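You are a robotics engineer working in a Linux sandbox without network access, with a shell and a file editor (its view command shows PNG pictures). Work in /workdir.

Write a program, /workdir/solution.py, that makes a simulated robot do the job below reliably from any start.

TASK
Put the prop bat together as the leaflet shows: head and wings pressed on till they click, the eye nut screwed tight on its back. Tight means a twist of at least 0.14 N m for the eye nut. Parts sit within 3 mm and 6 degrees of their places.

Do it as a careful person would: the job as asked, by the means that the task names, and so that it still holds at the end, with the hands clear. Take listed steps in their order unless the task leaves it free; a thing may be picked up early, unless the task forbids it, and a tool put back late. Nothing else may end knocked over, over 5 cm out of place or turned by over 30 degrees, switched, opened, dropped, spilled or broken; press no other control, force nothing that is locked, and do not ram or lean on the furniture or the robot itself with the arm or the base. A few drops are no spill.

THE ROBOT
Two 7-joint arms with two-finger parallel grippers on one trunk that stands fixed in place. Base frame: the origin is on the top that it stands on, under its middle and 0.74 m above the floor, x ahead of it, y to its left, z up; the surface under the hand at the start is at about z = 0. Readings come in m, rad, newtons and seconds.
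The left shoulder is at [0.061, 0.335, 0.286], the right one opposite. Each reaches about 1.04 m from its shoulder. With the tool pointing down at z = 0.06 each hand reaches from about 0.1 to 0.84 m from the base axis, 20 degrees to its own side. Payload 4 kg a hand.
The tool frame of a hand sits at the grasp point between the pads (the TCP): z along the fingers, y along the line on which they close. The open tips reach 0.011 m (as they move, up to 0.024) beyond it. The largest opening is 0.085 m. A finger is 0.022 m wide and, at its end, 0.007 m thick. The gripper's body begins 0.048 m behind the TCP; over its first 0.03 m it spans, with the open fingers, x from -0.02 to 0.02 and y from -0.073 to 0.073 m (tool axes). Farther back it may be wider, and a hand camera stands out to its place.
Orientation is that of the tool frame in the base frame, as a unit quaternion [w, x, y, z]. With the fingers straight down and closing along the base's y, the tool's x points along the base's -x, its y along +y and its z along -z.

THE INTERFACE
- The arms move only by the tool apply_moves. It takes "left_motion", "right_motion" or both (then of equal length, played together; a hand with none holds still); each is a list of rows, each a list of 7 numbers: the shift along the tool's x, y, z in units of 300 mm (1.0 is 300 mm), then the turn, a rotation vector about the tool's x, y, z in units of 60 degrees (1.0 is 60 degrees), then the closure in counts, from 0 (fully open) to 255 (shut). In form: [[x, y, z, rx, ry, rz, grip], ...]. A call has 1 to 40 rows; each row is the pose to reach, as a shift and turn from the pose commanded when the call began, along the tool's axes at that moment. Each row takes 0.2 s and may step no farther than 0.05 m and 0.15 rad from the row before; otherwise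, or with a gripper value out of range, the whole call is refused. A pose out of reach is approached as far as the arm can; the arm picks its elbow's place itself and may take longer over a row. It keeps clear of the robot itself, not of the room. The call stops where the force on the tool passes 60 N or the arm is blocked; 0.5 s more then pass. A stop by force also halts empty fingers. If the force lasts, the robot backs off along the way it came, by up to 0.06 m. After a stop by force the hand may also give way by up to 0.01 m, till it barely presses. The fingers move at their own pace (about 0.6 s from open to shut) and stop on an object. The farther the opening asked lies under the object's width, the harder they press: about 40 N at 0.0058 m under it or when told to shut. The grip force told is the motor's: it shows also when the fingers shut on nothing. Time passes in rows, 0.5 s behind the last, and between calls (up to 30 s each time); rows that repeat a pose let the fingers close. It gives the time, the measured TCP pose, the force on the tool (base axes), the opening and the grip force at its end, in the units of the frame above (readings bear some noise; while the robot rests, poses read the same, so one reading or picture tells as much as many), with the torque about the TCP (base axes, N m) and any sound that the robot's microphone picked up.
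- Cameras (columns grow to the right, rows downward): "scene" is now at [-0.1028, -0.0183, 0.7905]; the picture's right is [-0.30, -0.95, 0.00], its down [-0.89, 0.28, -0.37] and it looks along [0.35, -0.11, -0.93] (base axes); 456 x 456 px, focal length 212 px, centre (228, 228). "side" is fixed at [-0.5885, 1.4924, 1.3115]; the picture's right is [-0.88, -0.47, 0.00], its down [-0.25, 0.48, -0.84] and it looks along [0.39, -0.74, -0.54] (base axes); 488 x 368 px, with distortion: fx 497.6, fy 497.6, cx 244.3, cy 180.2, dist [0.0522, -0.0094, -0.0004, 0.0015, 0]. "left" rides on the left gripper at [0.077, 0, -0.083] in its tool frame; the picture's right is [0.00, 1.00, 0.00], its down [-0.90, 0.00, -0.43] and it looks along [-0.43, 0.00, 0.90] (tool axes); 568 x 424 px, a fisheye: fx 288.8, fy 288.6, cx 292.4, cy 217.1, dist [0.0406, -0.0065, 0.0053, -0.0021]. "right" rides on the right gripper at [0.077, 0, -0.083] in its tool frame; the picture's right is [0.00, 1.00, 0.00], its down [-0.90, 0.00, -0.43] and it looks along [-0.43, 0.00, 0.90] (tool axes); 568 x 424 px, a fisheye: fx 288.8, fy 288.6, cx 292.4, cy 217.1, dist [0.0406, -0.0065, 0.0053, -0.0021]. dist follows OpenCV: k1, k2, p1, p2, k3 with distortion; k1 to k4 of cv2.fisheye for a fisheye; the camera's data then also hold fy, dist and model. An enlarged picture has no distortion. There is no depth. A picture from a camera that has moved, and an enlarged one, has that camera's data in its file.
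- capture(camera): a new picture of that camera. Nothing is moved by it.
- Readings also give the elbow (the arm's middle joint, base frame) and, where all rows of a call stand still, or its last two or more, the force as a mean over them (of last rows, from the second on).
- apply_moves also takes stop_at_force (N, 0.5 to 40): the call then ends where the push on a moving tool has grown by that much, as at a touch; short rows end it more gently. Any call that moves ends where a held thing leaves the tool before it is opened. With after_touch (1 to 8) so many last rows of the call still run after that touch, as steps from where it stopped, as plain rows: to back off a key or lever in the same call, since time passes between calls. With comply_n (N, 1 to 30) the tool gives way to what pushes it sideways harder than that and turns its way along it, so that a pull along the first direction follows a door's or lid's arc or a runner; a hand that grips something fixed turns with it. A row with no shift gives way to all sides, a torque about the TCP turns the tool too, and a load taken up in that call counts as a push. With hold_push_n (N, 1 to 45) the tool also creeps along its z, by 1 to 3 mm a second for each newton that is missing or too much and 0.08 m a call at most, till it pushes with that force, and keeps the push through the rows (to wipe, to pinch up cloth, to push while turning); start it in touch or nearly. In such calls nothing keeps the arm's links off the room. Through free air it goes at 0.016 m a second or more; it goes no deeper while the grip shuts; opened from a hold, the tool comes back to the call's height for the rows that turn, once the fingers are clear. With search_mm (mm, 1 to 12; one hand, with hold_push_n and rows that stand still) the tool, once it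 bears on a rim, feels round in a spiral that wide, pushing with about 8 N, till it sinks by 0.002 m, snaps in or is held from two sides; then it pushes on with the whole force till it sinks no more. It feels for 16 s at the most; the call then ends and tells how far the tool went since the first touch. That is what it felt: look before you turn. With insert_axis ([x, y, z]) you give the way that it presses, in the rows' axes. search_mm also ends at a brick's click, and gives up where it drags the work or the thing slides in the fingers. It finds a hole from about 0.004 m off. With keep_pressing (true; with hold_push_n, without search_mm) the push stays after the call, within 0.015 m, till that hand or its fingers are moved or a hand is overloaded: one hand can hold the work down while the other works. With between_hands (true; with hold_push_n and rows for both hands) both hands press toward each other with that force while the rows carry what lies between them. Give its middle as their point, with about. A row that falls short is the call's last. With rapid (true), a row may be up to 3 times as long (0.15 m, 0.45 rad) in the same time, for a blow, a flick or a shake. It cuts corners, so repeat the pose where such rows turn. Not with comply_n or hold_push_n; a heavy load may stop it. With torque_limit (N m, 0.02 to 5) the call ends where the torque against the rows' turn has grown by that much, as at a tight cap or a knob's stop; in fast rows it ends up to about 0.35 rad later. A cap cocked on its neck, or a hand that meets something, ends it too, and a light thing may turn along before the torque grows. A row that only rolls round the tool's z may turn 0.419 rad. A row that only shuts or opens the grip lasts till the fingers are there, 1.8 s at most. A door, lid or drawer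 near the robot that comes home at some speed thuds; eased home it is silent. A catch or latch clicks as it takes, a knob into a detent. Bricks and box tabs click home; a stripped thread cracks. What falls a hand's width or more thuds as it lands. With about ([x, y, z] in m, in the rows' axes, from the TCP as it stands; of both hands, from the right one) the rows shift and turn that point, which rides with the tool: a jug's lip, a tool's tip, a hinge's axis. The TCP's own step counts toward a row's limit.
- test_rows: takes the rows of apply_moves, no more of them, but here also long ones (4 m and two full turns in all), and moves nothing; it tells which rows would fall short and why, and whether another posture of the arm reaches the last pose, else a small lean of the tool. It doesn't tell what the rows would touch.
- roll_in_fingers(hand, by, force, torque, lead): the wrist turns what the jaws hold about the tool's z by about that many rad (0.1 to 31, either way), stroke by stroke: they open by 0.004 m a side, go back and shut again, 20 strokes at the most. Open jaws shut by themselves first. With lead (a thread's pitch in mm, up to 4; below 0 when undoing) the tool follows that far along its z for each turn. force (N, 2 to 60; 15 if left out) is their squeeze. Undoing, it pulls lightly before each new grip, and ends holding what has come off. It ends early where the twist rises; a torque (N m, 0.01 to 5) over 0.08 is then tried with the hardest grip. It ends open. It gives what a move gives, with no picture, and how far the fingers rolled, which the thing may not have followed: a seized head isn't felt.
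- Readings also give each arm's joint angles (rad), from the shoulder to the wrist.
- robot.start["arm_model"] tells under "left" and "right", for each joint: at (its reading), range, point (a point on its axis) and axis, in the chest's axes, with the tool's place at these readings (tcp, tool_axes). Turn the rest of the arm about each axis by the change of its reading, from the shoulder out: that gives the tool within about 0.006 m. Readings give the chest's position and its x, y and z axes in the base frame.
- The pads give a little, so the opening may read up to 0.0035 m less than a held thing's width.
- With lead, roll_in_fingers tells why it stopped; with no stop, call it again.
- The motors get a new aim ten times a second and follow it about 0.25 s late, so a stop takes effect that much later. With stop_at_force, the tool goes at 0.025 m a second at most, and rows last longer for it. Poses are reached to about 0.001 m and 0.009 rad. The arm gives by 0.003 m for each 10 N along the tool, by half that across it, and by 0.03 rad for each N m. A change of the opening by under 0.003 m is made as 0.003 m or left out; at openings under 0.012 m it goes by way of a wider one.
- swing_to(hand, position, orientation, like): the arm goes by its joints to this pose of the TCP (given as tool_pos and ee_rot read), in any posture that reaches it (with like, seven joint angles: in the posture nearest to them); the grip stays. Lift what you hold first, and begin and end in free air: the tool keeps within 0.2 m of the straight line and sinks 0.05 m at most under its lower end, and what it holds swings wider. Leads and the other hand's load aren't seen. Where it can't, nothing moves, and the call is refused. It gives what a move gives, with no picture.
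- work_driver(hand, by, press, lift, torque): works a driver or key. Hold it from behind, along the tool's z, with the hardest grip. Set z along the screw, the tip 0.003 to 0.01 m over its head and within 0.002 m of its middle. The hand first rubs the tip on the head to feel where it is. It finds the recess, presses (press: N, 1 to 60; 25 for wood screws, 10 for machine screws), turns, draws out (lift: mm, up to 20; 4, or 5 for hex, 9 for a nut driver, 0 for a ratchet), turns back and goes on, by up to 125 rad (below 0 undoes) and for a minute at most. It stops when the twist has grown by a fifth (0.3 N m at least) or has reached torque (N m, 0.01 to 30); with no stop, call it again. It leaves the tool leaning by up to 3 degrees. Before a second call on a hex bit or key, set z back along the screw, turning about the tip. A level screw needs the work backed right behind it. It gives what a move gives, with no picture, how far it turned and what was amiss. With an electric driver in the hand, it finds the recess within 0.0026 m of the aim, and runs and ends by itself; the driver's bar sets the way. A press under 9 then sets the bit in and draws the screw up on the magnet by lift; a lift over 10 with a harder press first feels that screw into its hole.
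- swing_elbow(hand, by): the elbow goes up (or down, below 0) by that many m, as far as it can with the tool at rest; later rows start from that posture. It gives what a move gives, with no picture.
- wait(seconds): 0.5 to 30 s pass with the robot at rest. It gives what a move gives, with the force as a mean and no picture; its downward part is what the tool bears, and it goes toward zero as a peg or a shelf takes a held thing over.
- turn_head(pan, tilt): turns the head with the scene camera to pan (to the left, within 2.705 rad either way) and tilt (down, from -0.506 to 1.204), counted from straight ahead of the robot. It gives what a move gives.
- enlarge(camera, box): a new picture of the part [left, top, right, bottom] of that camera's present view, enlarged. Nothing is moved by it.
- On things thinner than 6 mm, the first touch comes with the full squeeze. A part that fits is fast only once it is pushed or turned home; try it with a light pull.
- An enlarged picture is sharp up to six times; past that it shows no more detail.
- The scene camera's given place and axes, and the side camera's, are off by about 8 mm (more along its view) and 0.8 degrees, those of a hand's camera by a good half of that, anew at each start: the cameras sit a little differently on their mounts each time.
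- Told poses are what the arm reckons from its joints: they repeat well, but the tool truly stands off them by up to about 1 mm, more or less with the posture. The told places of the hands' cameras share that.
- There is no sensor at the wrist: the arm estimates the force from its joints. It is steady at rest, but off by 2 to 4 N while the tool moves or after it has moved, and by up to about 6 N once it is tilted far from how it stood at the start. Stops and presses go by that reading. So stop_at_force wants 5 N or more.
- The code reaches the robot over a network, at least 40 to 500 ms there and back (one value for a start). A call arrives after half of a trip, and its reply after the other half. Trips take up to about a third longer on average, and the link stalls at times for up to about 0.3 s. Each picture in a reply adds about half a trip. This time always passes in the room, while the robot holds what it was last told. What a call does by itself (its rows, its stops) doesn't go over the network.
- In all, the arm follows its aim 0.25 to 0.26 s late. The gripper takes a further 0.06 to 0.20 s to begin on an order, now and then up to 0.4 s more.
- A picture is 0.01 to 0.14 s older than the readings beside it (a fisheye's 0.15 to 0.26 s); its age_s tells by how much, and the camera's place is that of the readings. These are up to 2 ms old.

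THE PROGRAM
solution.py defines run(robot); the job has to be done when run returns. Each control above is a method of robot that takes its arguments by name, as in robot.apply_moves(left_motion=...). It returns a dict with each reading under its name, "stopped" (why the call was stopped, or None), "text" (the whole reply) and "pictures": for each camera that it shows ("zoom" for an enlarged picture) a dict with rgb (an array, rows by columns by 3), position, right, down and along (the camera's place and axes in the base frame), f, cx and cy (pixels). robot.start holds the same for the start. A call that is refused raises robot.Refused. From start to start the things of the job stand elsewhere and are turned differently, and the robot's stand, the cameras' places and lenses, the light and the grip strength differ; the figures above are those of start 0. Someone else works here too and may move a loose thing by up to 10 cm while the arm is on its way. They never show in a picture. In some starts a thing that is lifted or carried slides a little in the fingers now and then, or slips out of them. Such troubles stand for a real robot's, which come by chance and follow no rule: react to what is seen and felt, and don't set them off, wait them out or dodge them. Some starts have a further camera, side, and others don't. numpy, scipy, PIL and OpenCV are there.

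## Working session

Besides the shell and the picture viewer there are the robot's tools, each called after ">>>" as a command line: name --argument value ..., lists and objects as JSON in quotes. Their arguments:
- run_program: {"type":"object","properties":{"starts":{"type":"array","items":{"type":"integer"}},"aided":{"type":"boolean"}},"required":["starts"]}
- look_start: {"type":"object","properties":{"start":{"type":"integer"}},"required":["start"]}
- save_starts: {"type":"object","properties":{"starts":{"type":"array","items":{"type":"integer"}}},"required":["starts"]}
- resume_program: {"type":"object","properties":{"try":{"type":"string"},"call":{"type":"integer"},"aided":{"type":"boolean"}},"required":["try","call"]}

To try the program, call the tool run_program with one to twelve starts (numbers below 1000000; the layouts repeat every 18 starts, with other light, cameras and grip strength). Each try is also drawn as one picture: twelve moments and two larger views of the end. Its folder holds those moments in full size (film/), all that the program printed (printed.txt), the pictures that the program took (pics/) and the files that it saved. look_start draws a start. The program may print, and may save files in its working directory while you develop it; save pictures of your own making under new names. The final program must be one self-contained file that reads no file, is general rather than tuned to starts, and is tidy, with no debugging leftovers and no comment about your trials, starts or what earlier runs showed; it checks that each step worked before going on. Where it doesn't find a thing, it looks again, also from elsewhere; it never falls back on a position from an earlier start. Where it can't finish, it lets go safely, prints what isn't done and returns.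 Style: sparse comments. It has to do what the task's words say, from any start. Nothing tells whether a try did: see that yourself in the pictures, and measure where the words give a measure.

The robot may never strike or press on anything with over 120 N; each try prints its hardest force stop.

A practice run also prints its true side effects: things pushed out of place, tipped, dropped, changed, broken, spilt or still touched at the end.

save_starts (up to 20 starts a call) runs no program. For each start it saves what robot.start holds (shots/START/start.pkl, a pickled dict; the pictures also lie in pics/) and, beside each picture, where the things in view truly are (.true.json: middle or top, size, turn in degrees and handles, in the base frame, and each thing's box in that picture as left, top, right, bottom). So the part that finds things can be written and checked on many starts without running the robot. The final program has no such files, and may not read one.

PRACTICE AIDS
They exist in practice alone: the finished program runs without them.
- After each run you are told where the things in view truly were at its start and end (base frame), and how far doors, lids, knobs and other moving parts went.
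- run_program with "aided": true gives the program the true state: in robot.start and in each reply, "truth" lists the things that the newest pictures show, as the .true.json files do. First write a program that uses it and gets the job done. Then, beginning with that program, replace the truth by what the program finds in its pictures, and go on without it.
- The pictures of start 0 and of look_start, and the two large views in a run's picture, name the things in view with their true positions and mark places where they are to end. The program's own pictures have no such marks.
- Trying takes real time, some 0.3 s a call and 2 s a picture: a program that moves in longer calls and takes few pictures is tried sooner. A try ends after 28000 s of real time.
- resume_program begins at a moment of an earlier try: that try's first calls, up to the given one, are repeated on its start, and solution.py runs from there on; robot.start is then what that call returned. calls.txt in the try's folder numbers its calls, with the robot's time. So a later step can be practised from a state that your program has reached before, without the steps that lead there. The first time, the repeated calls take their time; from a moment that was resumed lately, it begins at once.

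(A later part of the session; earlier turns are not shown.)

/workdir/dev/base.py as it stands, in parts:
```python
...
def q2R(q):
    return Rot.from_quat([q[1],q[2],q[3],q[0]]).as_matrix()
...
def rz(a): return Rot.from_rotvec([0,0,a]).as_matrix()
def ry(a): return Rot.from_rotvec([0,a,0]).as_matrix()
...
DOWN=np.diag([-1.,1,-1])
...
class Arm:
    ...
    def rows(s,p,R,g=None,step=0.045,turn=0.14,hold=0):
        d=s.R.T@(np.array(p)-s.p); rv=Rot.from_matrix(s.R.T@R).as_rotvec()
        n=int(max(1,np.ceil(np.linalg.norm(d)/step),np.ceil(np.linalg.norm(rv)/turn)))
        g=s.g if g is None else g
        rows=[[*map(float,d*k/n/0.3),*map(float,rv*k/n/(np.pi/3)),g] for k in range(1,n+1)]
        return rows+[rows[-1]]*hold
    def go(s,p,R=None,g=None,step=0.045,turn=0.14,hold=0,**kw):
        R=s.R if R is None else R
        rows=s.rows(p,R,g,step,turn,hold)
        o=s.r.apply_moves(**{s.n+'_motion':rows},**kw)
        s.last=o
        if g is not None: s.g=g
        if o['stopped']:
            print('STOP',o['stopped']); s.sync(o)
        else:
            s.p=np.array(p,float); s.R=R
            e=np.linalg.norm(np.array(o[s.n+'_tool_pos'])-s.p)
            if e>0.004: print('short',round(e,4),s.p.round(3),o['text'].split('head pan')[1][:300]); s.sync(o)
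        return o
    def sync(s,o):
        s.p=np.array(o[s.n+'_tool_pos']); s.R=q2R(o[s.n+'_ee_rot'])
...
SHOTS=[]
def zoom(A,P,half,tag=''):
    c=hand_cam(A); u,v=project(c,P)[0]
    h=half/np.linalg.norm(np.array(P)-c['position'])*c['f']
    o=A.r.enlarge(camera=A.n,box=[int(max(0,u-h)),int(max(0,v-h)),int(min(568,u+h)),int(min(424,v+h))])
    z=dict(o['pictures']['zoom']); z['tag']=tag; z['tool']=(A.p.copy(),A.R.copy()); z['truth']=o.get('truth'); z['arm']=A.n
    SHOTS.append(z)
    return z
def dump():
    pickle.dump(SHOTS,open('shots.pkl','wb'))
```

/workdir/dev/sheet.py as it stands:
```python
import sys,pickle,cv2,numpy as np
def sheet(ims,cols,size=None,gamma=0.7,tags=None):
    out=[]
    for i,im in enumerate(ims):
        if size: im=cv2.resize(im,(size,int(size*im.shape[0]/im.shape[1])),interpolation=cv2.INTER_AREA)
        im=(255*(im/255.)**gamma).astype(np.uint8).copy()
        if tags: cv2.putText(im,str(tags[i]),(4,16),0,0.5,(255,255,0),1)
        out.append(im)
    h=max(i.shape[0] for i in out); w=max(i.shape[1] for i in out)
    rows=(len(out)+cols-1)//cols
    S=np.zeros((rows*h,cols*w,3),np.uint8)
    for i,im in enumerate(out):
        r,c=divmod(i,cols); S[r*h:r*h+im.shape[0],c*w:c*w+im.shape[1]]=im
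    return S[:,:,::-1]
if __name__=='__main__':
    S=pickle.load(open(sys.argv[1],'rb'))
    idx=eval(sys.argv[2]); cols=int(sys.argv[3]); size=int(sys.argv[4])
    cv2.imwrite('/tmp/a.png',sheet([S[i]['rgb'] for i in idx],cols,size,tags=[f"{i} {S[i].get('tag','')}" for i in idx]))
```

View /tmp/a.png

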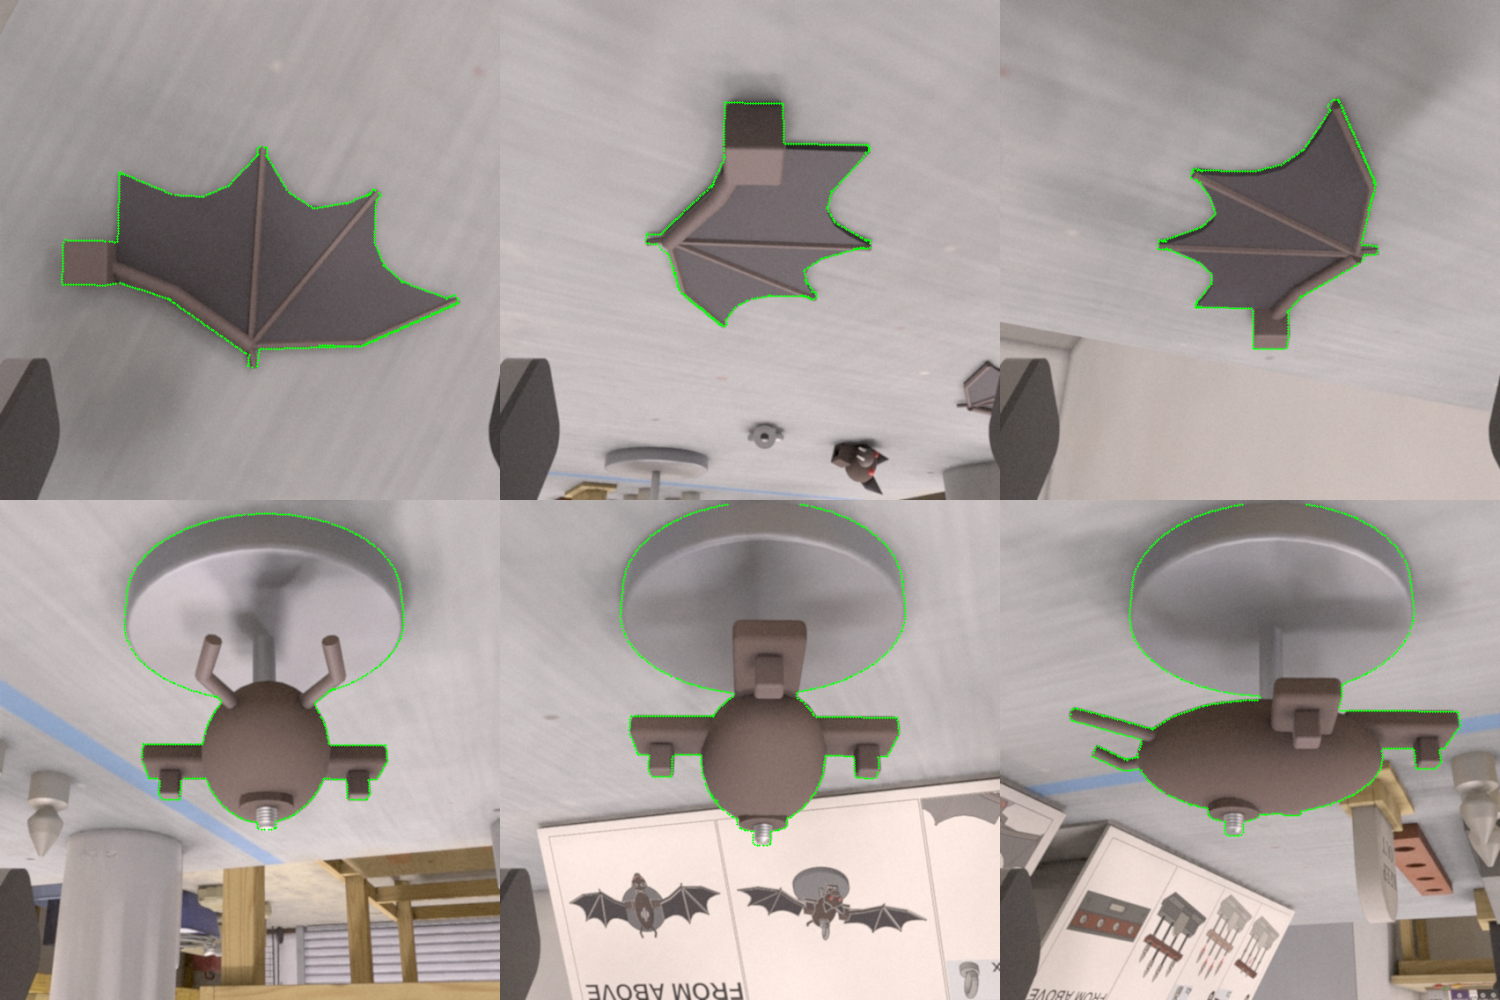

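View /tmp/b.png

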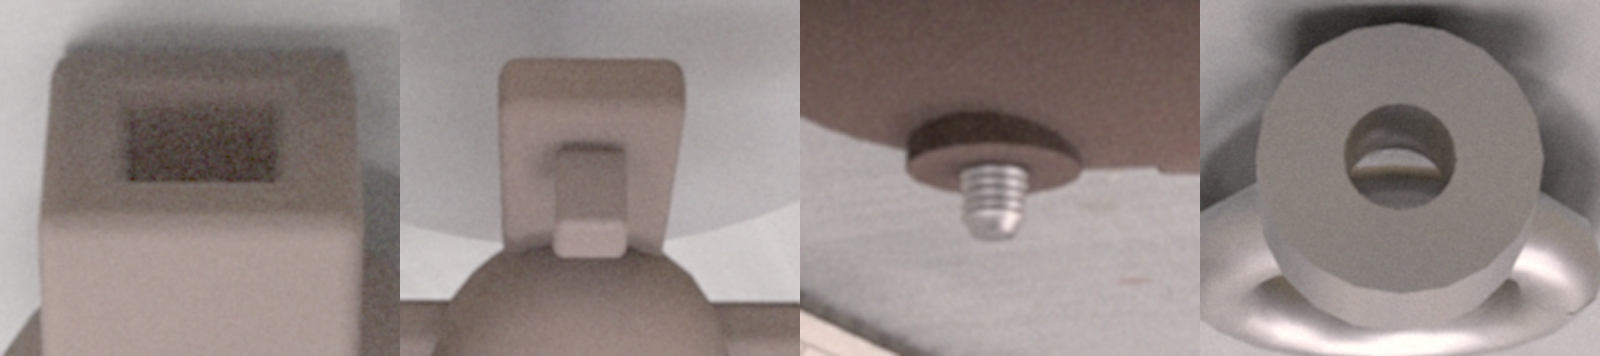

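```bash
cd /workdir; cat > dev/e3.py <<'E'
def tail(o): return o['text'].split('head pan')[-1].split('\n',1)[-1] if '\n' in o['text'].split('head pan')[-1] else ''
def run(robot):
    A=Arm(robot,'right'); L=Arm(robot,'left')
    o=L.go([0.35,0.5,0.4],DOWN)
    A.go([0.33,-0.15,0.25],DOWN)
    A.go([0.33,-0.15,0.08],DOWN)
    for g in (0,40,80,110,140,170,190,205,215,222,228,235,255,200,150,100):
        o=A.go(A.p,g=g,hold=2); print(g,o['right_finger_gap'],o['right_gripper_force'],o['time_s'])
        if g in (0,80,140,190,255):
            for b in ([130,170,330,370],[260,170,460,370],[80,0,504,424]):
                z=dict(robot.enlarge(camera='right',box=b)['pictures']['zoom']); z.update(tag=f'g{g}',gap=o['right_finger_gap'],tool=(np.array(o['right_tool_pos']),q2R(o['right_ee_rot']))); SHOTS.append(z)
    for g in (0,140,210):
        A.go([0.33,-0.15,0.035],DOWN,g=g,hold=2)
        o=A.go([0.33,-0.15,0.0],step=0.002,stop_at_force=6); print('touch',g,o['right_finger_gap'],o['right_tool_pos'],o['right_force'],o['time_s'])
        o=robot.wait(seconds=0.5); print(o['right_tool_pos'],o['right_force'])
    A.go([0.33,-0.15,0.2],DOWN)
    for p,R in (([0.33,-0.15,0.03],DOWN),([0.2,-0.3,0.03],DOWN),([0.07,0,0.03],DOWN),([0.33,-0.15,0.03],rz(-3)@DOWN),([0.33,-0.15,0.03],rz(3)@DOWN),([0.19,-0.03,0.03],ry(-0.6)@DOWN),([0.3,0.5,0.03],DOWN)):
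        o=robot.test_rows(right_motion=A.rows(p,R,step=0.1,turn=0.5)); print(p,o['text'],[k for k in o if k not in('text',)])
    dump()
E
cat dev/base.py dev/e3.py > solution.py
```

```text
(no output)
```

>>> run_program --starts '[11]'

```text
start 11: the program ran to its end; ended at 57 s after 51 calls; force stops 0; side effects: none; picture: runs/005_start11/film.png
truly, at the start (base frame, m): bat body middle [0.323, 0.11, 0.042], turned 158.0 degrees; bat head middle [0.188, -0.031, 0.016], turned -84.0 degrees; left bat wing middle [0.424, -0.277, 0.008], turned 28.0 degrees; right bat wing middle [0.188, -0.196, 0.008], turned 52.0 degrees; eye nut middle [0.285, -0.032, 0.006], turned -148.0 degrees; bat leaflet middle [0.615, 0.061, 0.133], turned -93.0 degrees; small headstone middle [0.33, 0.315, 0.044], turned -90.0 degrees
truly, at the end (base frame, m): bat body middle [0.323, 0.11, 0.042], turned 158.0 degrees; bat head middle [0.188, -0.031, 0.016], turned -84.0 degrees; left bat wing middle [0.424, -0.277, 0.008], turned 28.0 degrees; right bat wing middle [0.188, -0.196, 0.008], turned 52.0 degrees; eye nut middle [0.285, -0.032, 0.006], turned -148.0 degrees; bat leaflet middle [0.615, 0.061, 0.133], turned -93.0 degrees; tall picket middle [0.278, 0.697, 0.089], turned -90.0 degrees; fence cross rail middle [0.33, 0.52, 0.006], turned -90.0 degrees; short picket middle [0.222, 0.697, 0.074], turned -90.0 degrees; small headstone middle [0.33, 0.315, 0.044], turned -90.0 degrees; tall picket middle [0.278, 0.753, 0.089], turned -90.0 degrees; fence leaflet middle [0.613, 0.52, 0.133], turned -90.0 degrees; finial middle [0.267, 0.345, 0.024], turned 90.0 degrees; finial middle [0.211, 0.345, 0.024], turned 90.0 degrees; finial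 middle [0.267, 0.287, 0.024], turned 90.0 degrees
3
228 0.0097 0.0 30.1
235 0.007 0.0 31.4
255 0.0 25.8 32.9
200 0.0179 0.1 35.4
150 0.0347 0.0 36.9
100 0.0519 0.1 38.5
STOP stopped in row 15 (right hand): the force on the tool changed by as much as was asked; the commanded pose now lies on the row's line, as far along as the tool got
touch 0 0.085 [0.3306, -0.15, 0.011] [0.2, -2.1, 0.6] 43.4
[0.3306, -0.15, 0.011] [0.5, -2.5, 0.4]
STOP stopped in row 8 (right hand): the force on the tool changed by as much as was asked; the commanded pose now lies on the row's line, as far along as the tool got
touch 140 0.0382 [0.3301, -0.1497, 0.0227] [0.4, -0.8, 2.1] 48.2
[0.3301, -0.1497, 0.0227] [0.3, -1.0, 1.7]
STOP stopped in row 7 (right hand): the force on the tool changed by as much as was asked; the commanded pose now lies on the row's line, as far along as the tool got
touch 210 0.0152 [0.3297, -0.1501, 0.0243] [-0.7, -0.9, 1.1] 52.9
[0.3297, -0.15, 0.0243] [-0.8, -1.0, 0.9]
[0.33, -0.15, 0.03] every row is in reach ['stopped', 'every row is in reach', 'pictures']
[0.2, -0.3, 0.03] right hand would fall short: row 2, 3 (row 2: joint 4 at its end (1 is at the shoulder); short by 0.026 m and 0.0 rad; no clear posture reaches the last pose from here; it does with the tool turned by [-0.524, 0.0, 0.0] rad about the base axes) ['stopped', 'right hand would fall short', 'pictures']
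[0.07, 0, 0.03] right hand would fall short: row 2, 3, 4 (row 2: the arm would meet the robot's body; short by 0.028 m and 0.0 rad; no clear posture reaches the last pose from here; it does with the tool turned by [-0.524, 0.0, 0.0] rad about the base axes) ['stopped', 'right hand would fall short', 'pictures']
[0.33, -0.15, 0.03] right hand would fall short: row 2, 3, 4, 5, 6 (row 2: joint 6, 7 at its end (1 is at the shoulder); short by 0.007 m and 0.122 rad; another posture of the arm reaches the last pose) ['stopped', 'right hand would fall short', 'pictures']
[0.33, -0.15, 0.03] every row is in reach ['stopped', 'every row is in reach', 'pictures']
[0.19, -0.03, 0.03] right hand would fall short: row 2, 3 (row 2: the arm would meet the robot's body; short by 0.051 m and 0.122 rad; another posture of the arm reaches the last pose) ['stopped', 'right hand would fall short', 'pictures']
[0.3, 0.5, 0.03] right hand would fall short: row 3, 4, 5, 6, 7 (row 3: joint 6, 7 at its end (1 is at the shoulder); short by 0.062 m and 0.0 rad; no clear posture reaches the last pose from here) ['stopped', 'right hand would fall short', 'pictures']
```

```bash
cd /workdir; head -16 runs/005_start11/printed.txt | tr '\n' ';'; python3 dev/sheet.py runs/005_start11/shots.pkl "[0,1,2,6,8,11,12,14]" 4 390
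```

```text
0 0.085 0.1 11.2;40 0.0722 0.0 13.7;80 0.0581 0.1 15.2;110 0.048 0.1 17.6;140 0.0378 0.0 19.1;170 0.0281 0.1 21.6;190 0.0218 0.1 23.1;205 0.016 0.1 25.5;215 0.0133 0.2 27.0;222 0.0105 0.1 28.3;228 0.0097 0.0 30.1;235 0.007 0.0 31.4;255 0.0 25.8 32.9;200 0.0179 0.1 35.4;150 0.0347 0.0 36.9;100 0.0519 0.1 38.5;
```

View /tmp/a.png

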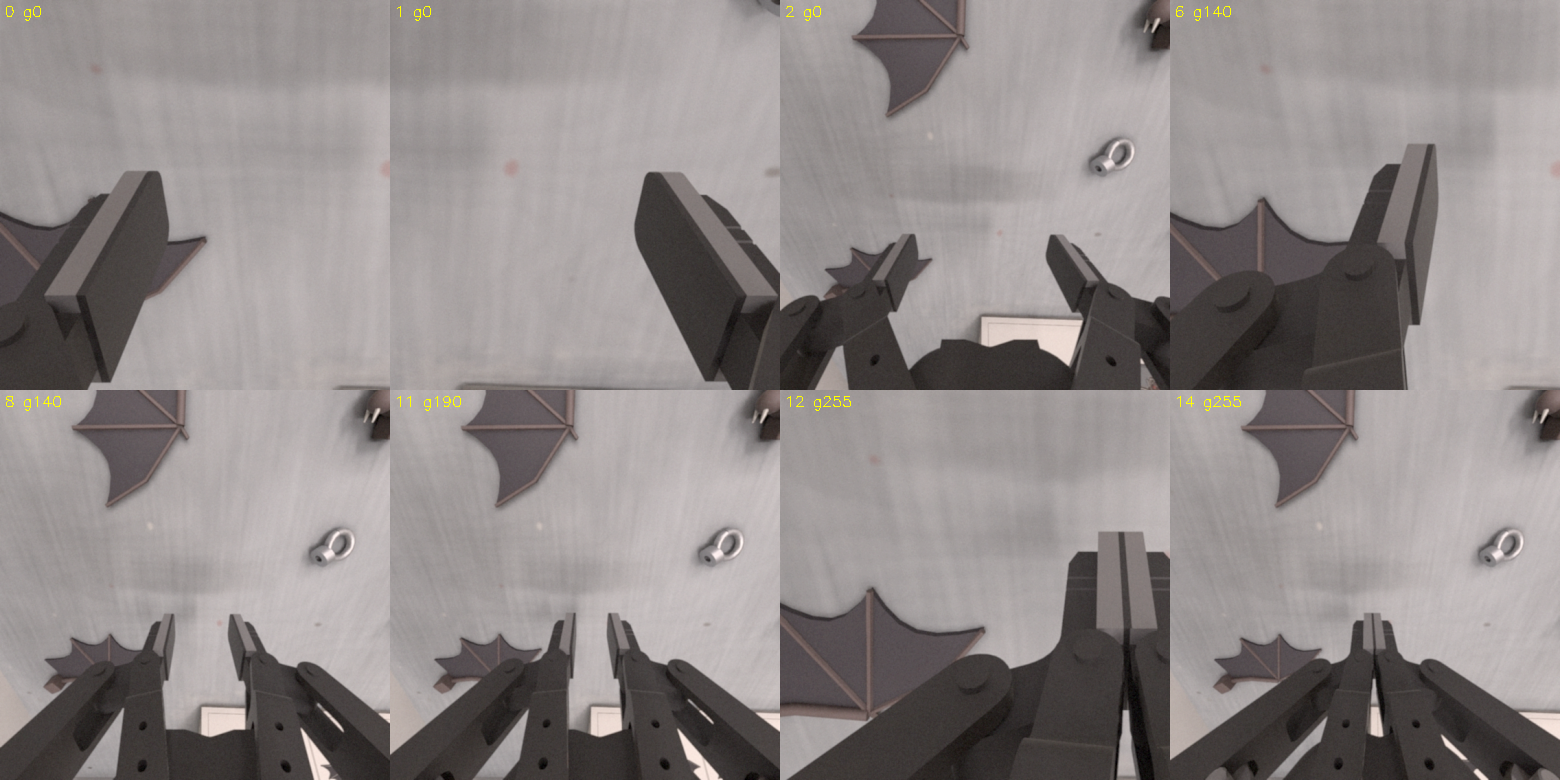

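```bash
cd /workdir; cat > dev/kin.py <<'E'
def skew(a): return np.array([[0,-a[2],a[1]],[a[2],0,-a[0]],[-a[1],a[0],0]])
class Kin:
    def __init__(s,start,name):
        m=start['arm_model'][name]; C=np.array(start['chest axes']).T; o=np.array(start['chest position'])
        s.at=np.array(m['at']); s.lim=np.array(m['range']); s.P=np.array(m['point'])@C.T+o
        s.A=np.array(m['axis'])@C.T; s.A/=np.linalg.norm(s.A,axis=1)[:,None]
        s.tcp=C@m['tcp']+o; s.R0=Rot.from_matrix(C@np.array(m['tool_axes']).T).as_matrix()
        s.K=[skew(a) for a in s.A]; s.K2=[k@k for k in s.K]; s.sg=-s.A[0][2]
    def fk(s,q):
        R=np.eye(3); t=np.zeros(3); P=[];A=[]
        for i in range(7):
            P.append(R@s.P[i]+t); A.append(R@s.A[i]); d=q[i]-s.at[i]
            R=R@(np.eye(3)+np.sin(d)*s.K[i]+(1-np.cos(d))*s.K2[i]); t=P[-1]-R@s.P[i]
        return R@s.tcp+t,R@s.R0,np.array(P),np.array(A)
    def ik(s,p,R,q,pull=0.3):
        q=np.array(q,float)
        for it in range(60):
            t,Rt,P,A=s.fk(q); e=np.r_[p-t,0.3*Rot.from_matrix(R@Rt.T).as_rotvec()]
            J=np.vstack([np.cross(A,t-P).T,0.3*A.T]); Ji=J.T@np.linalg.inv(J@J.T+1e-4*np.eye(6))
            z=np.zeros(7); z[2]=-pull*q[2]*(it<40)
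            dq=Ji@e+z-Ji@(J@z); q+=dq*min(1,0.4/(abs(dq).max()+1e-9))
        return (q+np.pi)%(2*np.pi)-np.pi,np.linalg.norm(e)
    def best(s,p,R):
        w=p-0.31*R[:,2]-s.P[0]; q=[-s.sg*np.arctan2(w[1],w[0]),0.5,0,1.6,0,1.0,0]
        return s.ik(np.array(p),R,q)
def tip(g): return 0.0108+np.sqrt(0.0575**2-(g/2-0.0057)**2)-0.044
def cnt(g): return int(round(np.clip((0.0852-g)/0.000336,0,255)))
def tail(o): return ' | '.join(l for l in o['text'].split('\n') if not l.startswith(('time_s','left_','right_','chest','head pan','left joints','right joints')))
def rep(A,o,tag=''):
    n=A.n; print(tag,o['time_s'],np.round(np.array(o[n+'_tool_pos'])*1e3,1),'F',o[n+'_force'],'T',o[n+'_torque'],'gap',o[n+'_finger_gap'],o[n+'_gripper_force'],'q7',o[n+'_joint angles'][6],tail(o)[:400])
def swing(A,p,R):
    q,e=Kin(A.r.start0 if hasattr(A.r,'start0') else START,A.n).best(np.array(p),R)
    print('swing',np.round(q,2),round(e,4))
    return A.swing(p,R,like=[float(v) for v in np.clip(q,-3.03,3.03)])
def toolR(y,z):
    y=np.array(y,float); z=np.array(z,float); return np.array([np.cross(y,z),y,z]).T
def eul(*a): return Rot.from_euler('xyz',a,degrees=True).as_matrix()
def snap(A,P=None,half=0.05,tag=''):
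    return zoom(A,A.p+A.R@[0,0,0.025] if P is None else P,half,tag)
E
cat > dev/e4.py <<'E'
def run(robot):
    global START; START=robot.start
    A=Arm(robot,'right'); L=Arm(robot,'left')
    o=L.go([0.35,0.5,0.4],DOWN)
    Rw=eul(0,0,27.6); tw=np.array([0.4571,-0.3316,0]); Rb=eul(0,0,157.8); tb=np.array([0.3209,0.1094,0])
    G=toolR([1,0,0],[0,0,-1]); g=np.array([0,0.001,0.0055+tip(0.016)])
    print(G)
    A.go([0.35,-0.3,0.3]); swing(A,tw+Rw@g+[0,0,0.2],Rw@G)
    A.go(tw+Rw@g+[0,0,0.05],g=cnt(0.032),hold=2); z=snap(A,tw+Rw@[0,0.06,0],0.09,'pre'); print([t for t in z['truth'] if 'left bat' in t['name']])
    rep(A,A.go(tw+Rw@g,step=0.02,hold=1),'down')
    rep(A,A.go(A.p,g=255),'shut'); snap(A,tag='shut')
    rep(A,A.go(A.p+[0,0,0.15],hold=1),'up'); snap(A,None,0.12,tag='up')
    ts=tb+Rb@[0.008,0.031,0.0575]
    swing(A,ts+Rb@g+[0,0,0.1],Rb@G)
    rep(A,A.go(ts+Rb@g+[0,0,0.014],hold=3),'hover'); z=snap(A,None,0.06,tag='hover');  print([t for t in z['truth'] if 'left bat' in t['name'] or 'body' in t['name']]); snap(A,None,0.12,tag='hover')
    for k in range(22):
        o=A.go(ts+Rb@g+[0,0,0.010-0.001*k],hold=1); rep(A,o,f'cmd {10-k}')
        if o['right_force'][2]>30: break
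    z=snap(A,None,0.06,tag='pressed'); print([t for t in z['truth'] if 'left bat' in t['name'] or 'body' in t['name']])
    A.sync(o); rep(A,A.go(A.p+[0,0,0.0],hold=1),'relax')
    rep(A,A.go(A.p,g=cnt(0.028)),'open'); A.go(A.p+[0,0,0.06],hold=1); z=snap(A,ts,0.1,'after'); print([t for t in z['truth'] if 'left bat' in t['name'] or 'body' in t['name']])
    dump()
E
cat dev/base.py dev/kin.py dev/e4.py > solution.py
```

```text
(no output)
```

>>> run_program --starts '[11]' --aided true

```text
start 11: the program crashed; ended at 6 s after 2 calls; force stops 0; side effects: none; picture: runs/006_start11/film.png
truly, at the start (base frame, m): bat body middle [0.323, 0.11, 0.042], turned 158.0 degrees; bat head middle [0.188, -0.031, 0.016], turned -84.0 degrees; left bat wing middle [0.424, -0.277, 0.008], turned 28.0 degrees; right bat wing middle [0.188, -0.196, 0.008], turned 52.0 degrees; eye nut middle [0.285, -0.032, 0.006], turned -148.0 degrees; bat leaflet middle [0.615, 0.061, 0.133], turned -93.0 degrees; small headstone middle [0.33, 0.315, 0.044], turned -90.0 degrees
truly, at the end (base frame, m): bat body middle [0.323, 0.11, 0.042], turned 158.0 degrees; bat head middle [0.188, -0.031, 0.016], turned -84.0 degrees; left bat wing middle [0.424, -0.277, 0.008], turned 28.0 degrees; right bat wing middle [0.188, -0.196, 0.008], turned 52.0 degrees; eye nut middle [0.285, -0.032, 0.006], turned -148.0 degrees; tall picket middle [0.278, 0.697, 0.089], turned -90.0 degrees; fence cross rail middle [0.33, 0.52, 0.006], turned -90.0 degrees; short picket middle [0.222, 0.697, 0.074], turned -90.0 degrees; small headstone middle [0.33, 0.315, 0.044], turned -90.0 degrees; tall picket middle [0.278, 0.753, 0.089], turned -90.0 degrees; fence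 leaflet middle [0.613, 0.52, 0.133], turned -90.0 degrees; finial middle [0.267, 0.345, 0.024], turned 90.0 degrees; finial middle [0.211, 0.345, 0.024], turned 90.0 degrees; finial middle [0.267, 0.287, 0.024], turned 90.0 degrees
[[-0.  1.  0.]
 [ 1.  0.  0.]
 [ 0.  0. -1.]]
Traceback (most recent call last):
  File "solution.py", line 119, in run
    A.go([0.35,-0.3,0.3]); swing(A,tw+Rw@g+[0,0,0.2],Rw@G)
                           ~~~~~^^^^^^^^^^^^^^^^^^^^^^^^^^
  File "solution.py", line 104, in swing
    q,e=Kin(A.r.start0 if hasattr(A.r,'start0') else START,A.n).best(np.array(p),R)
        ~~~^^^^^^^^^^^^^^^^^^^^^^^^^^^^^^^^^^^^^^^^^^^^^^^^^^^^
  File "solution.py", line 76, in __init__
    m=start['arm_model'][name]; C=np.array(start['chest axes']).T; o=np.array(start['chest position'])
      ~~~~~^^^^^^^^^^^^^
TypeError: 'function' object is not subscriptable
```

```bash
cd /workdir; sed -i "s/Kin(A.r.start0 if hasattr(A.r,'start0') else START,A.n)/Kin(START,A.n)/" dev/kin.py; cat dev/base.py dev/kin.py dev/e4.py > solution.py
```

```text
(no output)
```

>>> run_program --starts '[11]' --aided true

```text
start 11: the program ran to its end; ended at 68 s after 34 calls; force stops 0; side effects: none; picture: runs/007_start11/film.png
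truly, at the start (base frame, m): bat body middle [0.323, 0.11, 0.042], turned 158.0 degrees; bat head middle [0.188, -0.031, 0.016], turned -84.0 degrees; left bat wing middle [0.424, -0.277, 0.008], turned 28.0 degrees; right bat wing middle [0.188, -0.196, 0.008], turned 52.0 degrees; eye nut middle [0.285, -0.032, 0.006], turned -148.0 degrees; bat leaflet middle [0.615, 0.061, 0.133], turned -93.0 degrees; small headstone middle [0.33, 0.315, 0.044], turned -90.0 degrees
truly, at the end (base frame, m): bat body middle [0.322, 0.109, 0.042], turned 158.0 degrees; bat head middle [0.188, -0.031, 0.016], turned -84.0 degrees; left bat wing middle [0.282, 0.023, 0.066], turned 158.0 degrees; right bat wing middle [0.188, -0.196, 0.008], turned 52.0 degrees; eye nut middle [0.285, -0.032, 0.006], turned -148.0 degrees; finial middle [0.267, 0.287, 0.024], turned 90.0 degrees; finial middle [0.211, 0.287, 0.024], turned 90.0 degrees; small headstone middle [0.33, 0.315, 0.044], turned -90.0 degrees; finial middle [0.267, 0.345, 0.024], turned 90.0 degrees; finial middle [0.211, 0.345, 0.024], turned 90.0 degrees; bat leaflet middle [0.615, 0.061, 0.133], turned -93.0 degrees; tall picket middle [0.278, 0.697, 0.089], turned -90.0 degrees; fence cross rail middle [0.33, 0.52, 0.006], turned -90.0 degrees; short picket middle [0.222, 0.697, 0.074], turned -90.0 degrees; tall picket middle [0.278, 0.753, 0.089], turned -90.0 degrees; fence leaflet middle [0.613, 0.52, 0.133], turned -90.0 degrees
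 0.016 35.6 q7 -2.847 
cmd 9 48.1 [301.3  83.1  96.2] F [0.2, -0.3, 0.6] T [-0.01, -0.13, 0.2] gap 0.016 35.7 q7 -2.845 
cmd 8 49.3 [301.3  83.1  95.1] F [0.6, -0.8, 0.7] T [0.11, -0.04, 0.11] gap 0.016 35.7 q7 -2.845 
cmd 7 50.4 [301.3  83.   94.2] F [1.2, -1.4, 0.2] T [0.18, 0.02, 0.17] gap 0.016 36.2 q7 -2.845 
cmd 6 51.5 [301.1  83.   92.9] F [-0.1, -1.1, 0.4] T [0.14, -0.14, 0.17] gap 0.016 36.1 q7 -2.843 
cmd 5 52.6 [301.1  83.   92.9] F [-0.2, -1.4, 4.9] T [-0.02, -0.03, 0.01] gap 0.016 35.9 q7 -2.819 
cmd 4 53.7 [301.1  83.   92.9] F [-0.2, -1.4, 4.6] T [0.04, -0.04, 0.0] gap 0.016 35.8 q7 -2.819 
cmd 3 54.8 [301.2  83.1  92.9] F [-0.2, -1.4, 5.7] T [0.02, -0.03, 0.02] gap 0.016 35.8 q7 -2.819 
cmd 2 55.9 [301.5  83.2  91.6] F [-0.1, -1.5, 5.4] T [-0.04, 0.01, 0.03] gap 0.016 35.8 q7 -2.819 
cmd 1 57.0 [301.6  83.2  90.9] F [-0.4, -0.9, 5.8] T [-0.13, -0.05, 0.0] gap 0.016 35.8 q7 -2.819 
cmd 0 58.0 [301.6  83.2  90.8] F [-0.5, -1.1, 6.7] T [-0.16, -0.03, -0.01] gap 0.016 35.7 q7 -2.819 
short 0.0045 [0.301 0.083 0.086] , tilt: [-0.086, 1.124]
cmd -1 59.1 [301.6  83.2  90.7] F [-1.0, -1.5, 8.5] T [-0.18, -0.04, -0.01] gap 0.016 35.9 q7 -2.819 
short 0.0052 [0.301 0.083 0.085] , tilt: [-0.086, 1.124]
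cmd -2 60.2 [301.7  83.   90.4] F [-2.2, -2.7, 17.5] T [-0.23, 0.02, -0.06] gap 0.016 36.2 q7 -2.819 
short 0.0041 [0.301 0.083 0.084] , tilt: [-0.086, 1.124]
cmd -3 61.4 [301.7  83.6  88.3] F [-2.4, -4.8, 25.9] T [-0.27, -0.01, -0.08] gap 0.016 35.9 q7 -2.817 
short 0.0041 [0.301 0.083 0.083] , tilt: [-0.086, 1.124]
heard: snap
cmd -4 62.5 [301.8  83.8  87.2] F [-4.5, -5.4, 32.4] T [-0.27, -0.24, -0.16] gap 0.016 36.0 q7 -2.813 heard: snap
[{'name': 'bat body', 'centre': [0.323, 0.11, 0.042], 'size': [0.119, 0.096, 0.083], 'yaw': 158.0, 'tilt': 0, 'foot_top_z': [0.0, 0.083]}, {'name': 'left bat wing', 'centre': [0.282, 0.024, 0.062], 'size': [0.079, 0.143, 0.016], 'yaw': 158.0, 'tilt': 4, 'foot_top_z': [0.049, 0.075]}]
relax 63.9 [301.8  84.   86.4] F [-4.2, -3.9, 31.7] T [-0.26, -0.23, -0.16] gap 0.016 35.5 q7 -2.812 
open 65.9 [301.4  83.2  86.2] F [-0.7, -0.4, -0.7] T [0.0, -0.12, -0.06] gap 0.0281 0.0 q7 -2.81 
short 0.0176 [0.302 0.084 0.147] , tilt: [-0.086, 1.124]
[{'name': 'bat body', 'centre': [0.322, 0.109, 0.042], 'size': [0.119, 0.096, 0.083], 'yaw': 158.0, 'tilt': 0, 'foot_top_z': [0.0, 0.083]}, {'name': 'left bat wing', 'centre': [0.282, 0.023, 0.066], 'size': [0.079, 0.143, 0.016], 'yaw': 158.0, 'tilt': 0, 'foot_top_z': [0.058, 0.074]}]
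```

```bash
cd /workdir; head -17 runs/007_start11/printed.txt | cut -c1-330 | tail -14; python3 dev/sheet.py runs/007_start11/shots.pkl "[1,2,3,4,5,6]" 3 480
```

```text
swing [-0.01  0.29 -0.    1.78  0.    1.07  2.06] 0.0
[{'name': 'left bat wing', 'centre': [0.424, -0.277, 0.008], 'size': [0.079, 0.143, 0.016], 'yaw': 28.0, 'tilt': 0, 'foot_top_z': [0.0, 0.016]}]
down 25.0 [ 456.8 -330.9   29.9] F [-1.4, 0.0, 0.3] T [-0.14, -0.3, -0.19] gap 0.0324 0.1 q7 2.035 
shut 26.1 [ 456.8 -330.9   29.7] F [-1.1, -0.1, 0.4] T [-0.15, -0.26, -0.19] gap 0.016 36.0 q7 2.035 
up 28.1 [ 456.6 -330.3  179.8] F [-0.8, -0.9, -2.4] T [-0.11, -0.32, -0.18] gap 0.016 35.7 q7 2.03 
swing [ 1.04  0.51  0.    1.58 -0.    1.05 -3.  ] 0.0
hover 45.4 [301.1  83.  101.4] F [-0.1, -0.5, -0.6] T [-0.1, -0.19, 0.04] gap 0.016 35.3 q7 -2.848 
[{'name': 'bat body', 'centre': [0.323, 0.11, 0.042], 'size': [0.119, 0.096, 0.083], 'yaw': 158.0, 'tilt': 0, 'foot_top_z': [0.0, 0.083]}, {'name': 'left bat wing', 'centre': [0.282, 0.024, 0.069], 'size': [0.079, 0.143, 0.016], 'yaw': 158.0, 'tilt': 10, 'foot_top_z': [0.048, 0.089]}]
cmd 10 47.0 [301.3  83.1  97.3] F [-0.1, 0.6, -0.6] T [-0.14, -0.19, 0.25] gap 0.016 35.6 q7 -2.847 
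cmd 9 48.1 [301.3  83.1  96.2] F [0.2, -0.3, 0.6] T [-0.01, -0.13, 0.2] gap 0.016 35.7 q7 -2.845 
cmd 8 49.3 [301.3  83.1  95.1] F [0.6, -0.8, 0.7] T [0.11, -0.04, 0.11] gap 0.016 35.7 q7 -2.845 
cmd 7 50.4 [301.3  83.   94.2] F [1.2, -1.4, 0.2] T [0.18, 0.02, 0.17] gap 0.016 36.2 q7 -2.845 
cmd 6 51.5 [301.1  83.   92.9] F [-0.1, -1.1, 0.4] T [0.14, -0.14, 0.17] gap 0.016 36.1 q7 -2.843 
cmd 5 52.6 [301.1  83.   92.9] F [-0.2, -1.4, 4.9] T [-0.02, -0.03, 0.01] gap 0.016 35.9 q7 -2.819 
```

View /tmp/a.png

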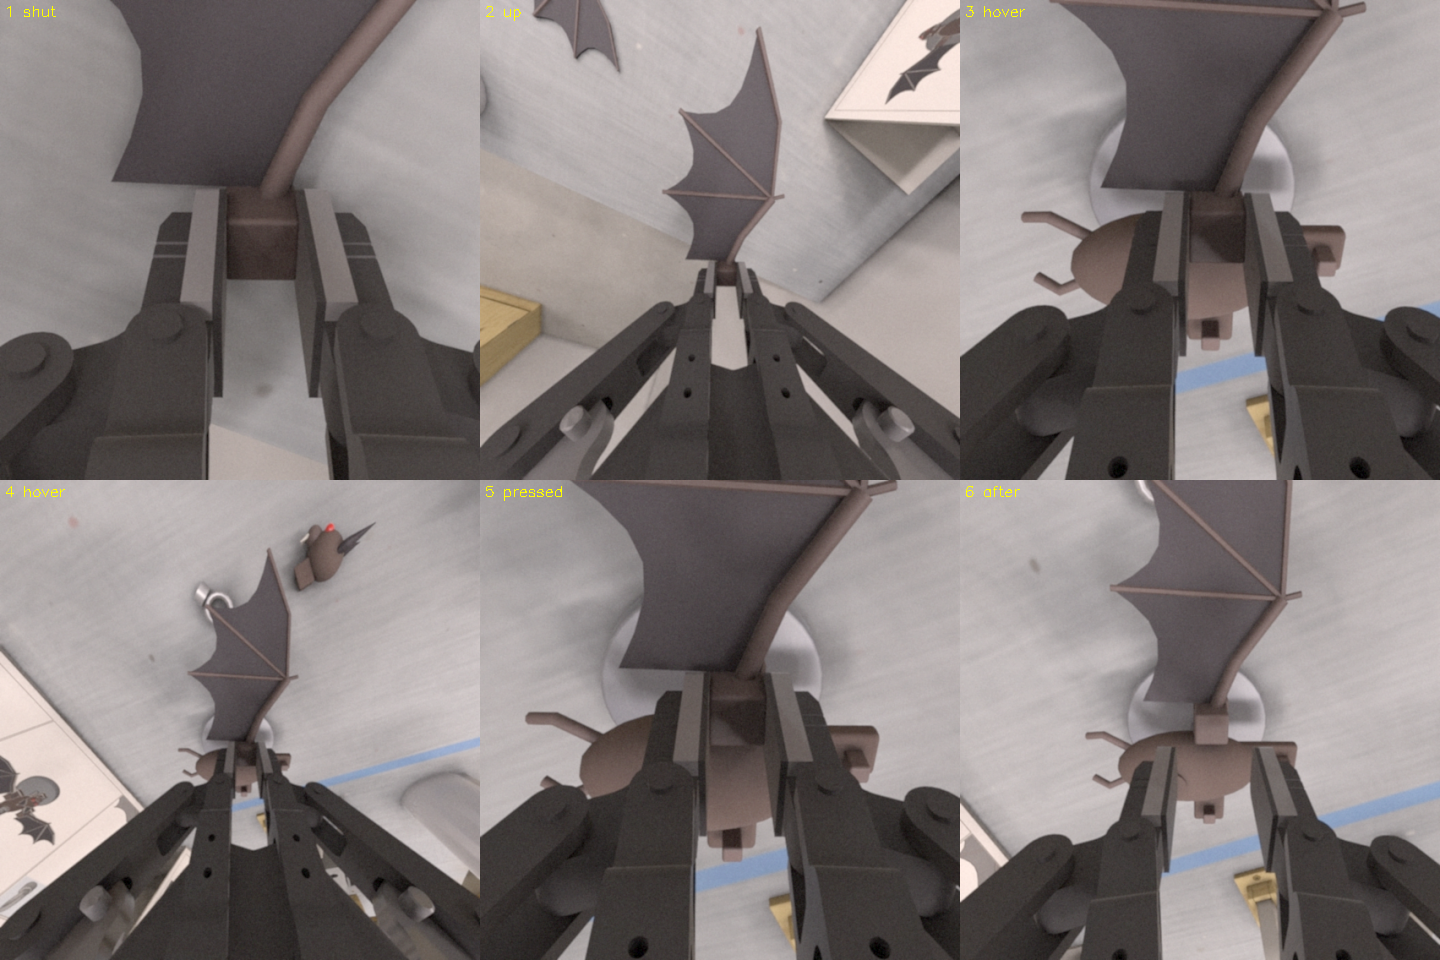

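```bash
cd /workdir; python3 - <<'E'
import pickle,numpy as np
P,poses,he=pickle.load(open('/workdir/dev/geo.pkl','rb'))
for k,c in (('head',[0.188,-0.031,0.016]),('nut',[0.285,-0.032,0.006]),('lw',[0.424,-0.277,0.008]),('rw',[0.188,-0.196,0.008]),('body',[0.323,0.11,0.042])):
    R,t=poses[k]; print(k,(R.T@(c-t)*1e3).round(1))
s=open('/workdir/dev/base.py').read()
s=s.replace("if e>0.004: print('short',round(e,4),s.p.round(3),o['text'].split('head pan')[1][:300]); s.sync(o)","if 'short' in o['text']: print('short',round(e,4),s.p.round(3),tail(o)); s.sync(o)")
open('/workdir/dev/base.py','w').write(s)
E
cat >> dev/kin.py <<'E'
MID={'bat head':[5.4,0,24.9],'eye nut':[0,0,18.2],'bat body':[-1.6,0,41.6],'left bat wing':[-3.5,63.5,8],'right bat wing':[-3.5,-63.5,8]}
def true(z,name):
    t=[t for t in z['truth'] if t['name']==name][0]; print('   truth',name,t['centre'],t['yaw'],t['tilt'])
    R=eul(t['tilt'],0,t['yaw']); return R,np.array(t['centre'])-R@MID[name]*1e-3
def grasp(R,t,c,n,u,th,gap,depth,side=0,flip=1):
    n=np.array(n,float);u=np.array(u,float); th=np.radians(th)
    z=-(np.cos(th)*u+np.sin(th)*np.array([0,1,0])); G=toolR(n*flip,z)
    g=np.array(c)*1e-3-(tip(gap)-depth)*z+side*np.cross(n,z)
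    return t+R@g,R@G
def carry(A,p,R,h=0.12):
    A.go(np.r_[A.p[:2],max(h,A.p[2])]); A.go(np.r_[p[:2],h],R)
E
cat > dev/e5.py <<'E'
def run(robot):
    global START; START=robot.start
    A=Arm(robot,'right'); L=Arm(robot,'left')
    o=L.go([0.35,0.5,0.4],DOWN)
    A.go([0.33,-0.2,0.3]); z=snap(A,np.array([0.35,-0.1,0]),0.1); R,t=true(z,'bat head')
    HN=[0.967,0,-0.255]; HU=[0.255,0,0.967]; HC=[5.5,0,21.3]
    p,G=grasp(R,t,HC,HN,HU,36,0.037,0.006,flip=-1)
    swing(A,p+[0,0,0.2],G); A.go(p-0.05*G[:,2],g=cnt(0.052),hold=2); R,t=true(snap(A,t,0.06,'pre'),'bat head')
    p,G=grasp(R,t,HC,HN,HU,36,0.037,0.006,flip=-1)
    rep(A,A.go(p,G,step=0.02,hold=1),'down'); rep(A,A.go(A.p,g=255),'shut'); true(snap(A,tag='shut'),'bat head')
    A.go(A.p+[0,0,0.05]); true(snap(A,tag='up'),'bat head')
    R2=eul(0,0,25); t2=np.array([0.32,-0.1,0]); p,G=grasp(R2,t2,HC,HN,HU,36,0.037,0.006,flip=-1)
    A.go(p+[0,0,0.05],G); A.go(p+[0,0,0.005],hold=1); true(snap(A,tag='upright'),'bat head')
    rep(A,A.go(p-[0,0,0.005],step=0.002,stop_at_force=5),'place'); print(p)
    A.go(A.p,g=cnt(0.052)); A.go(A.p-0.05*G[:,2],hold=2); R,t=true(snap(A,t2,0.06,'placed'),'bat head')
    R=eul(0,0,np.degrees(np.arctan2(R[1,0],R[0,0])))
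    p,G=grasp(R,t,HC,HN,HU,0,0.037,0.006,flip=-1)
    A.go(A.p+[0,0,0.03]); A.go(p-0.06*G[:,2],G); rep(A,A.go(p,step=0.02,hold=1),'down');  rep(A,A.go(A.p,g=255),'shut'); true(snap(A,tag='shut'),'bat head')
    A.go(A.p+[0,0,0.14]); z=snap(A,np.array([0.272,0.119,0.04]),0.1); Rb,tb=true(z,'bat body')
    ts=tb+Rb@[0.049,0,0.052]; p,G=grasp(Rb,ts,HC,HN,HU,0,0.037,0.006,flip=-1)
    A.go(p+[0,0,0.08],G); rep(A,A.go(p+[0,0,0.014],hold=3),'hover'); z=snap(A,None,0.07,'hover'); true(z,'bat head'); true(z,'bat body'); print(p,ts+Rb@MID['bat head']*1e-3)
    for k in range(14):
        o=A.go(p+[0,0,0.010-0.002*k],hold=1); rep(A,o,f'cmd {10-2*k}')
        if o['right_force'][2]>35 or 'snap' in o['text']: break
    z=snap(A,None,0.07,'pressed'); true(z,'bat head'); true(z,'bat body')
    rep(A,A.go(p,hold=1),'relax'); rep(A,A.go(A.p,g=cnt(0.045)),'open'); A.go(A.p-0.06*G[:,2],hold=1); z=snap(A,ts,0.07,'after'); true(z,'bat head'); true(z,'bat body')
    dump()
E
cat dev/base.py dev/kin.py dev/e5.py > solution.py
```

```text
head [ 5.2  0.3 24.5]
nut [-0.8  0.1 19. ]
lw [-4.8 63.7  7.5]
rw [ -3.9 -63.4   7.5]
body [-1.7 -1.3 42. ]
```

>>> run_program --starts '[1]' --aided true

```text
start 1: the program ran to its end; ended at 60 s after 43 calls; force stops 0; side effects: none; picture: runs/008_start1/film.png
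truly, at the start (base frame, m): bat body middle [0.272, 0.119, 0.042], turned 90.0 degrees; bat head middle [0.348, -0.105, 0.016], turned 25.0 degrees; left bat wing middle [0.191, -0.168, 0.008], turned 129.0 degrees; right bat wing middle [0.361, -0.257, 0.008], turned 91.0 degrees; eye nut middle [0.425, -0.127, 0.006], turned -87.0 degrees; bat leaflet middle [0.605, 0.06, 0.133], turned -89.0 degrees; small headstone middle [0.33, 0.315, 0.044], turned -90.0 degrees
truly, at the end (base frame, m): bat body middle [0.272, 0.119, 0.042], turned 90.0 degrees; bat head middle [0.272, 0.175, 0.077], turned 90.0 degrees; left bat wing middle [0.191, -0.168, 0.008], turned 129.0 degrees; right bat wing middle [0.361, -0.257, 0.008], turned 91.0 degrees; eye nut middle [0.425, -0.127, 0.006], turned -87.0 degrees; finial middle [0.267, 0.287, 0.024], turned 90.0 degrees; finial middle [0.211, 0.287, 0.024], turned 90.0 degrees; small headstone middle [0.33, 0.315, 0.044], turned -90.0 degrees; finial middle [0.267, 0.345, 0.024], turned 90.0 degrees; finial middle [0.211, 0.345, 0.024], turned 90.0 degrees; bat leaflet middle [0.605, 0.06, 0.133], turned -89.0 degrees; fence cross rail middle [0.33, 0.52, 0.006], turned -90.0 degrees; tall picket middle [0.278, 0.697, 0.089], turned -90.0 degrees; short picket middle [0.222, 0.697, 0.074], turned -90.0 degrees; tall picket middle [0.278, 0.753, 0.089], turned -90.0 degrees; fence leaflet middle [0.613, 0.52, 0.133], turned -90.0 degrees
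uth bat head [0.324, -0.098, 0.03] 22.0 1
STOP stopped in row 5 (right hand): the force on the tool changed by as much as was asked; the commanded pose now lies on the row's line, as far along as the tool got
place 28.5 [324.1 -87.1  34.9] F [0.7, 0.6, 1.8] T [0.29, 0.07, -0.01] gap 0.0374 28.1 q7 -2.032 stopped in row 5 (right hand): the force on the tool changed by as much as was asked; the commanded pose now lies on the row's line, as far along as the tool got
[ 0.32394902 -0.08722582  0.03448772]
   truth bat head [0.324, -0.097, 0.025] 22.0 0
down 36.1 [327.8 -95.   37.6] F [-1.1, 2.1, -0.9] T [-0.2, -0.11, 0.11] gap 0.0522 0.1 q7 -1.518 
shut 37.7 [327.9 -95.   37.8] F [-1.1, 2.0, -0.5] T [-0.18, -0.09, 0.1] gap 0.0374 28.9 q7 -1.518 
   truth bat head [0.324, -0.097, 0.025] 22.0 0
   truth bat body [0.272, 0.119, 0.042] 90.0 0
hover 44.3 [271.3 178.8 104. ] F [0.8, 0.2, -0.4] T [0.1, 0.17, -0.08] gap 0.0374 28.4 q7 -1.211 
   truth bat head [0.272, 0.174, 0.091] 90.0 0
   truth bat body [0.272, 0.119, 0.042] 90.0 0
[0.272      0.17939859 0.09000092] [0.272  0.175  0.0773]
cmd 10 45.7 [271.5 179.2 100.1] F [0.3, 0.9, -0.8] T [0.01, 0.12, -0.01] gap 0.0374 28.7 q7 -1.211 
cmd 8 46.8 [271.6 179.9  99.4] F [0.0, 0.2, -0.3] T [0.02, 0.14, -0.09] gap 0.0374 28.6 q7 -1.211 
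cmd 6 47.9 [271.7 179.8  97.8] F [0.6, 2.7, 1.1] T [0.02, -0.08, -0.09] gap 0.0374 29.1 q7 -1.213 
cmd 4 49.1 [271.8 179.6  97. ] F [0.6, 2.7, 2.3] T [0.01, -0.01, -0.12] gap 0.0374 28.8 q7 -1.213 
cmd 2 50.2 [271.7 179.9  96. ] F [0.1, 1.9, 4.8] T [-0.09, -0.06, -0.09] gap 0.0374 28.6 q7 -1.213 
cmd 0 51.4 [271.6 180.2  95.6] F [0.3, 1.2, 5.8] T [-0.14, -0.11, -0.06] gap 0.0374 28.9 q7 -1.213 
cmd -2 52.5 [271.8 180.1  94.5] F [-1.0, 1.0, 9.5] T [-0.24, 0.06, -0.1] gap 0.0374 28.5 q7 -1.215 
cmd -4 53.6 [271.8 180.1  93.9] F [-1.0, 0.0, 12.1] T [-0.27, 0.0, -0.05] gap 0.0374 28.8 q7 -1.213 
cmd -6 54.8 [271.8 180.2  93.5] F [-0.7, -0.3, 12.6] T [-0.31, -0.01, -0.04] gap 0.0374 28.8 q7 -1.215 
cmd -8 55.9 [271.8 180.1  89.8] F [-0.5, 1.8, 10.6] T [-0.42, -0.05, -0.04] gap 0.0374 28.5 q7 -1.215 heard: snap
   truth bat head [0.272, 0.176, 0.077] 90.0 0
   truth bat body [0.272, 0.119, 0.042] 90.0 0
relax 57.3 [271.6 179.9  90. ] F [0.5, 5.1, -2.2] T [-0.15, -0.18, 0.02] gap 0.0374 28.7 q7 -1.213 
open 58.5 [271.3 178.8  90.7] F [-1.1, 1.4, -0.9] T [-0.03, -0.27, -0.12] gap 0.0451 0.1 q7 -1.213 
   truth bat head [0.272, 0.175, 0.077] 90.0 0
   truth bat body [0.272, 0.119, 0.042] 90.0 0
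```

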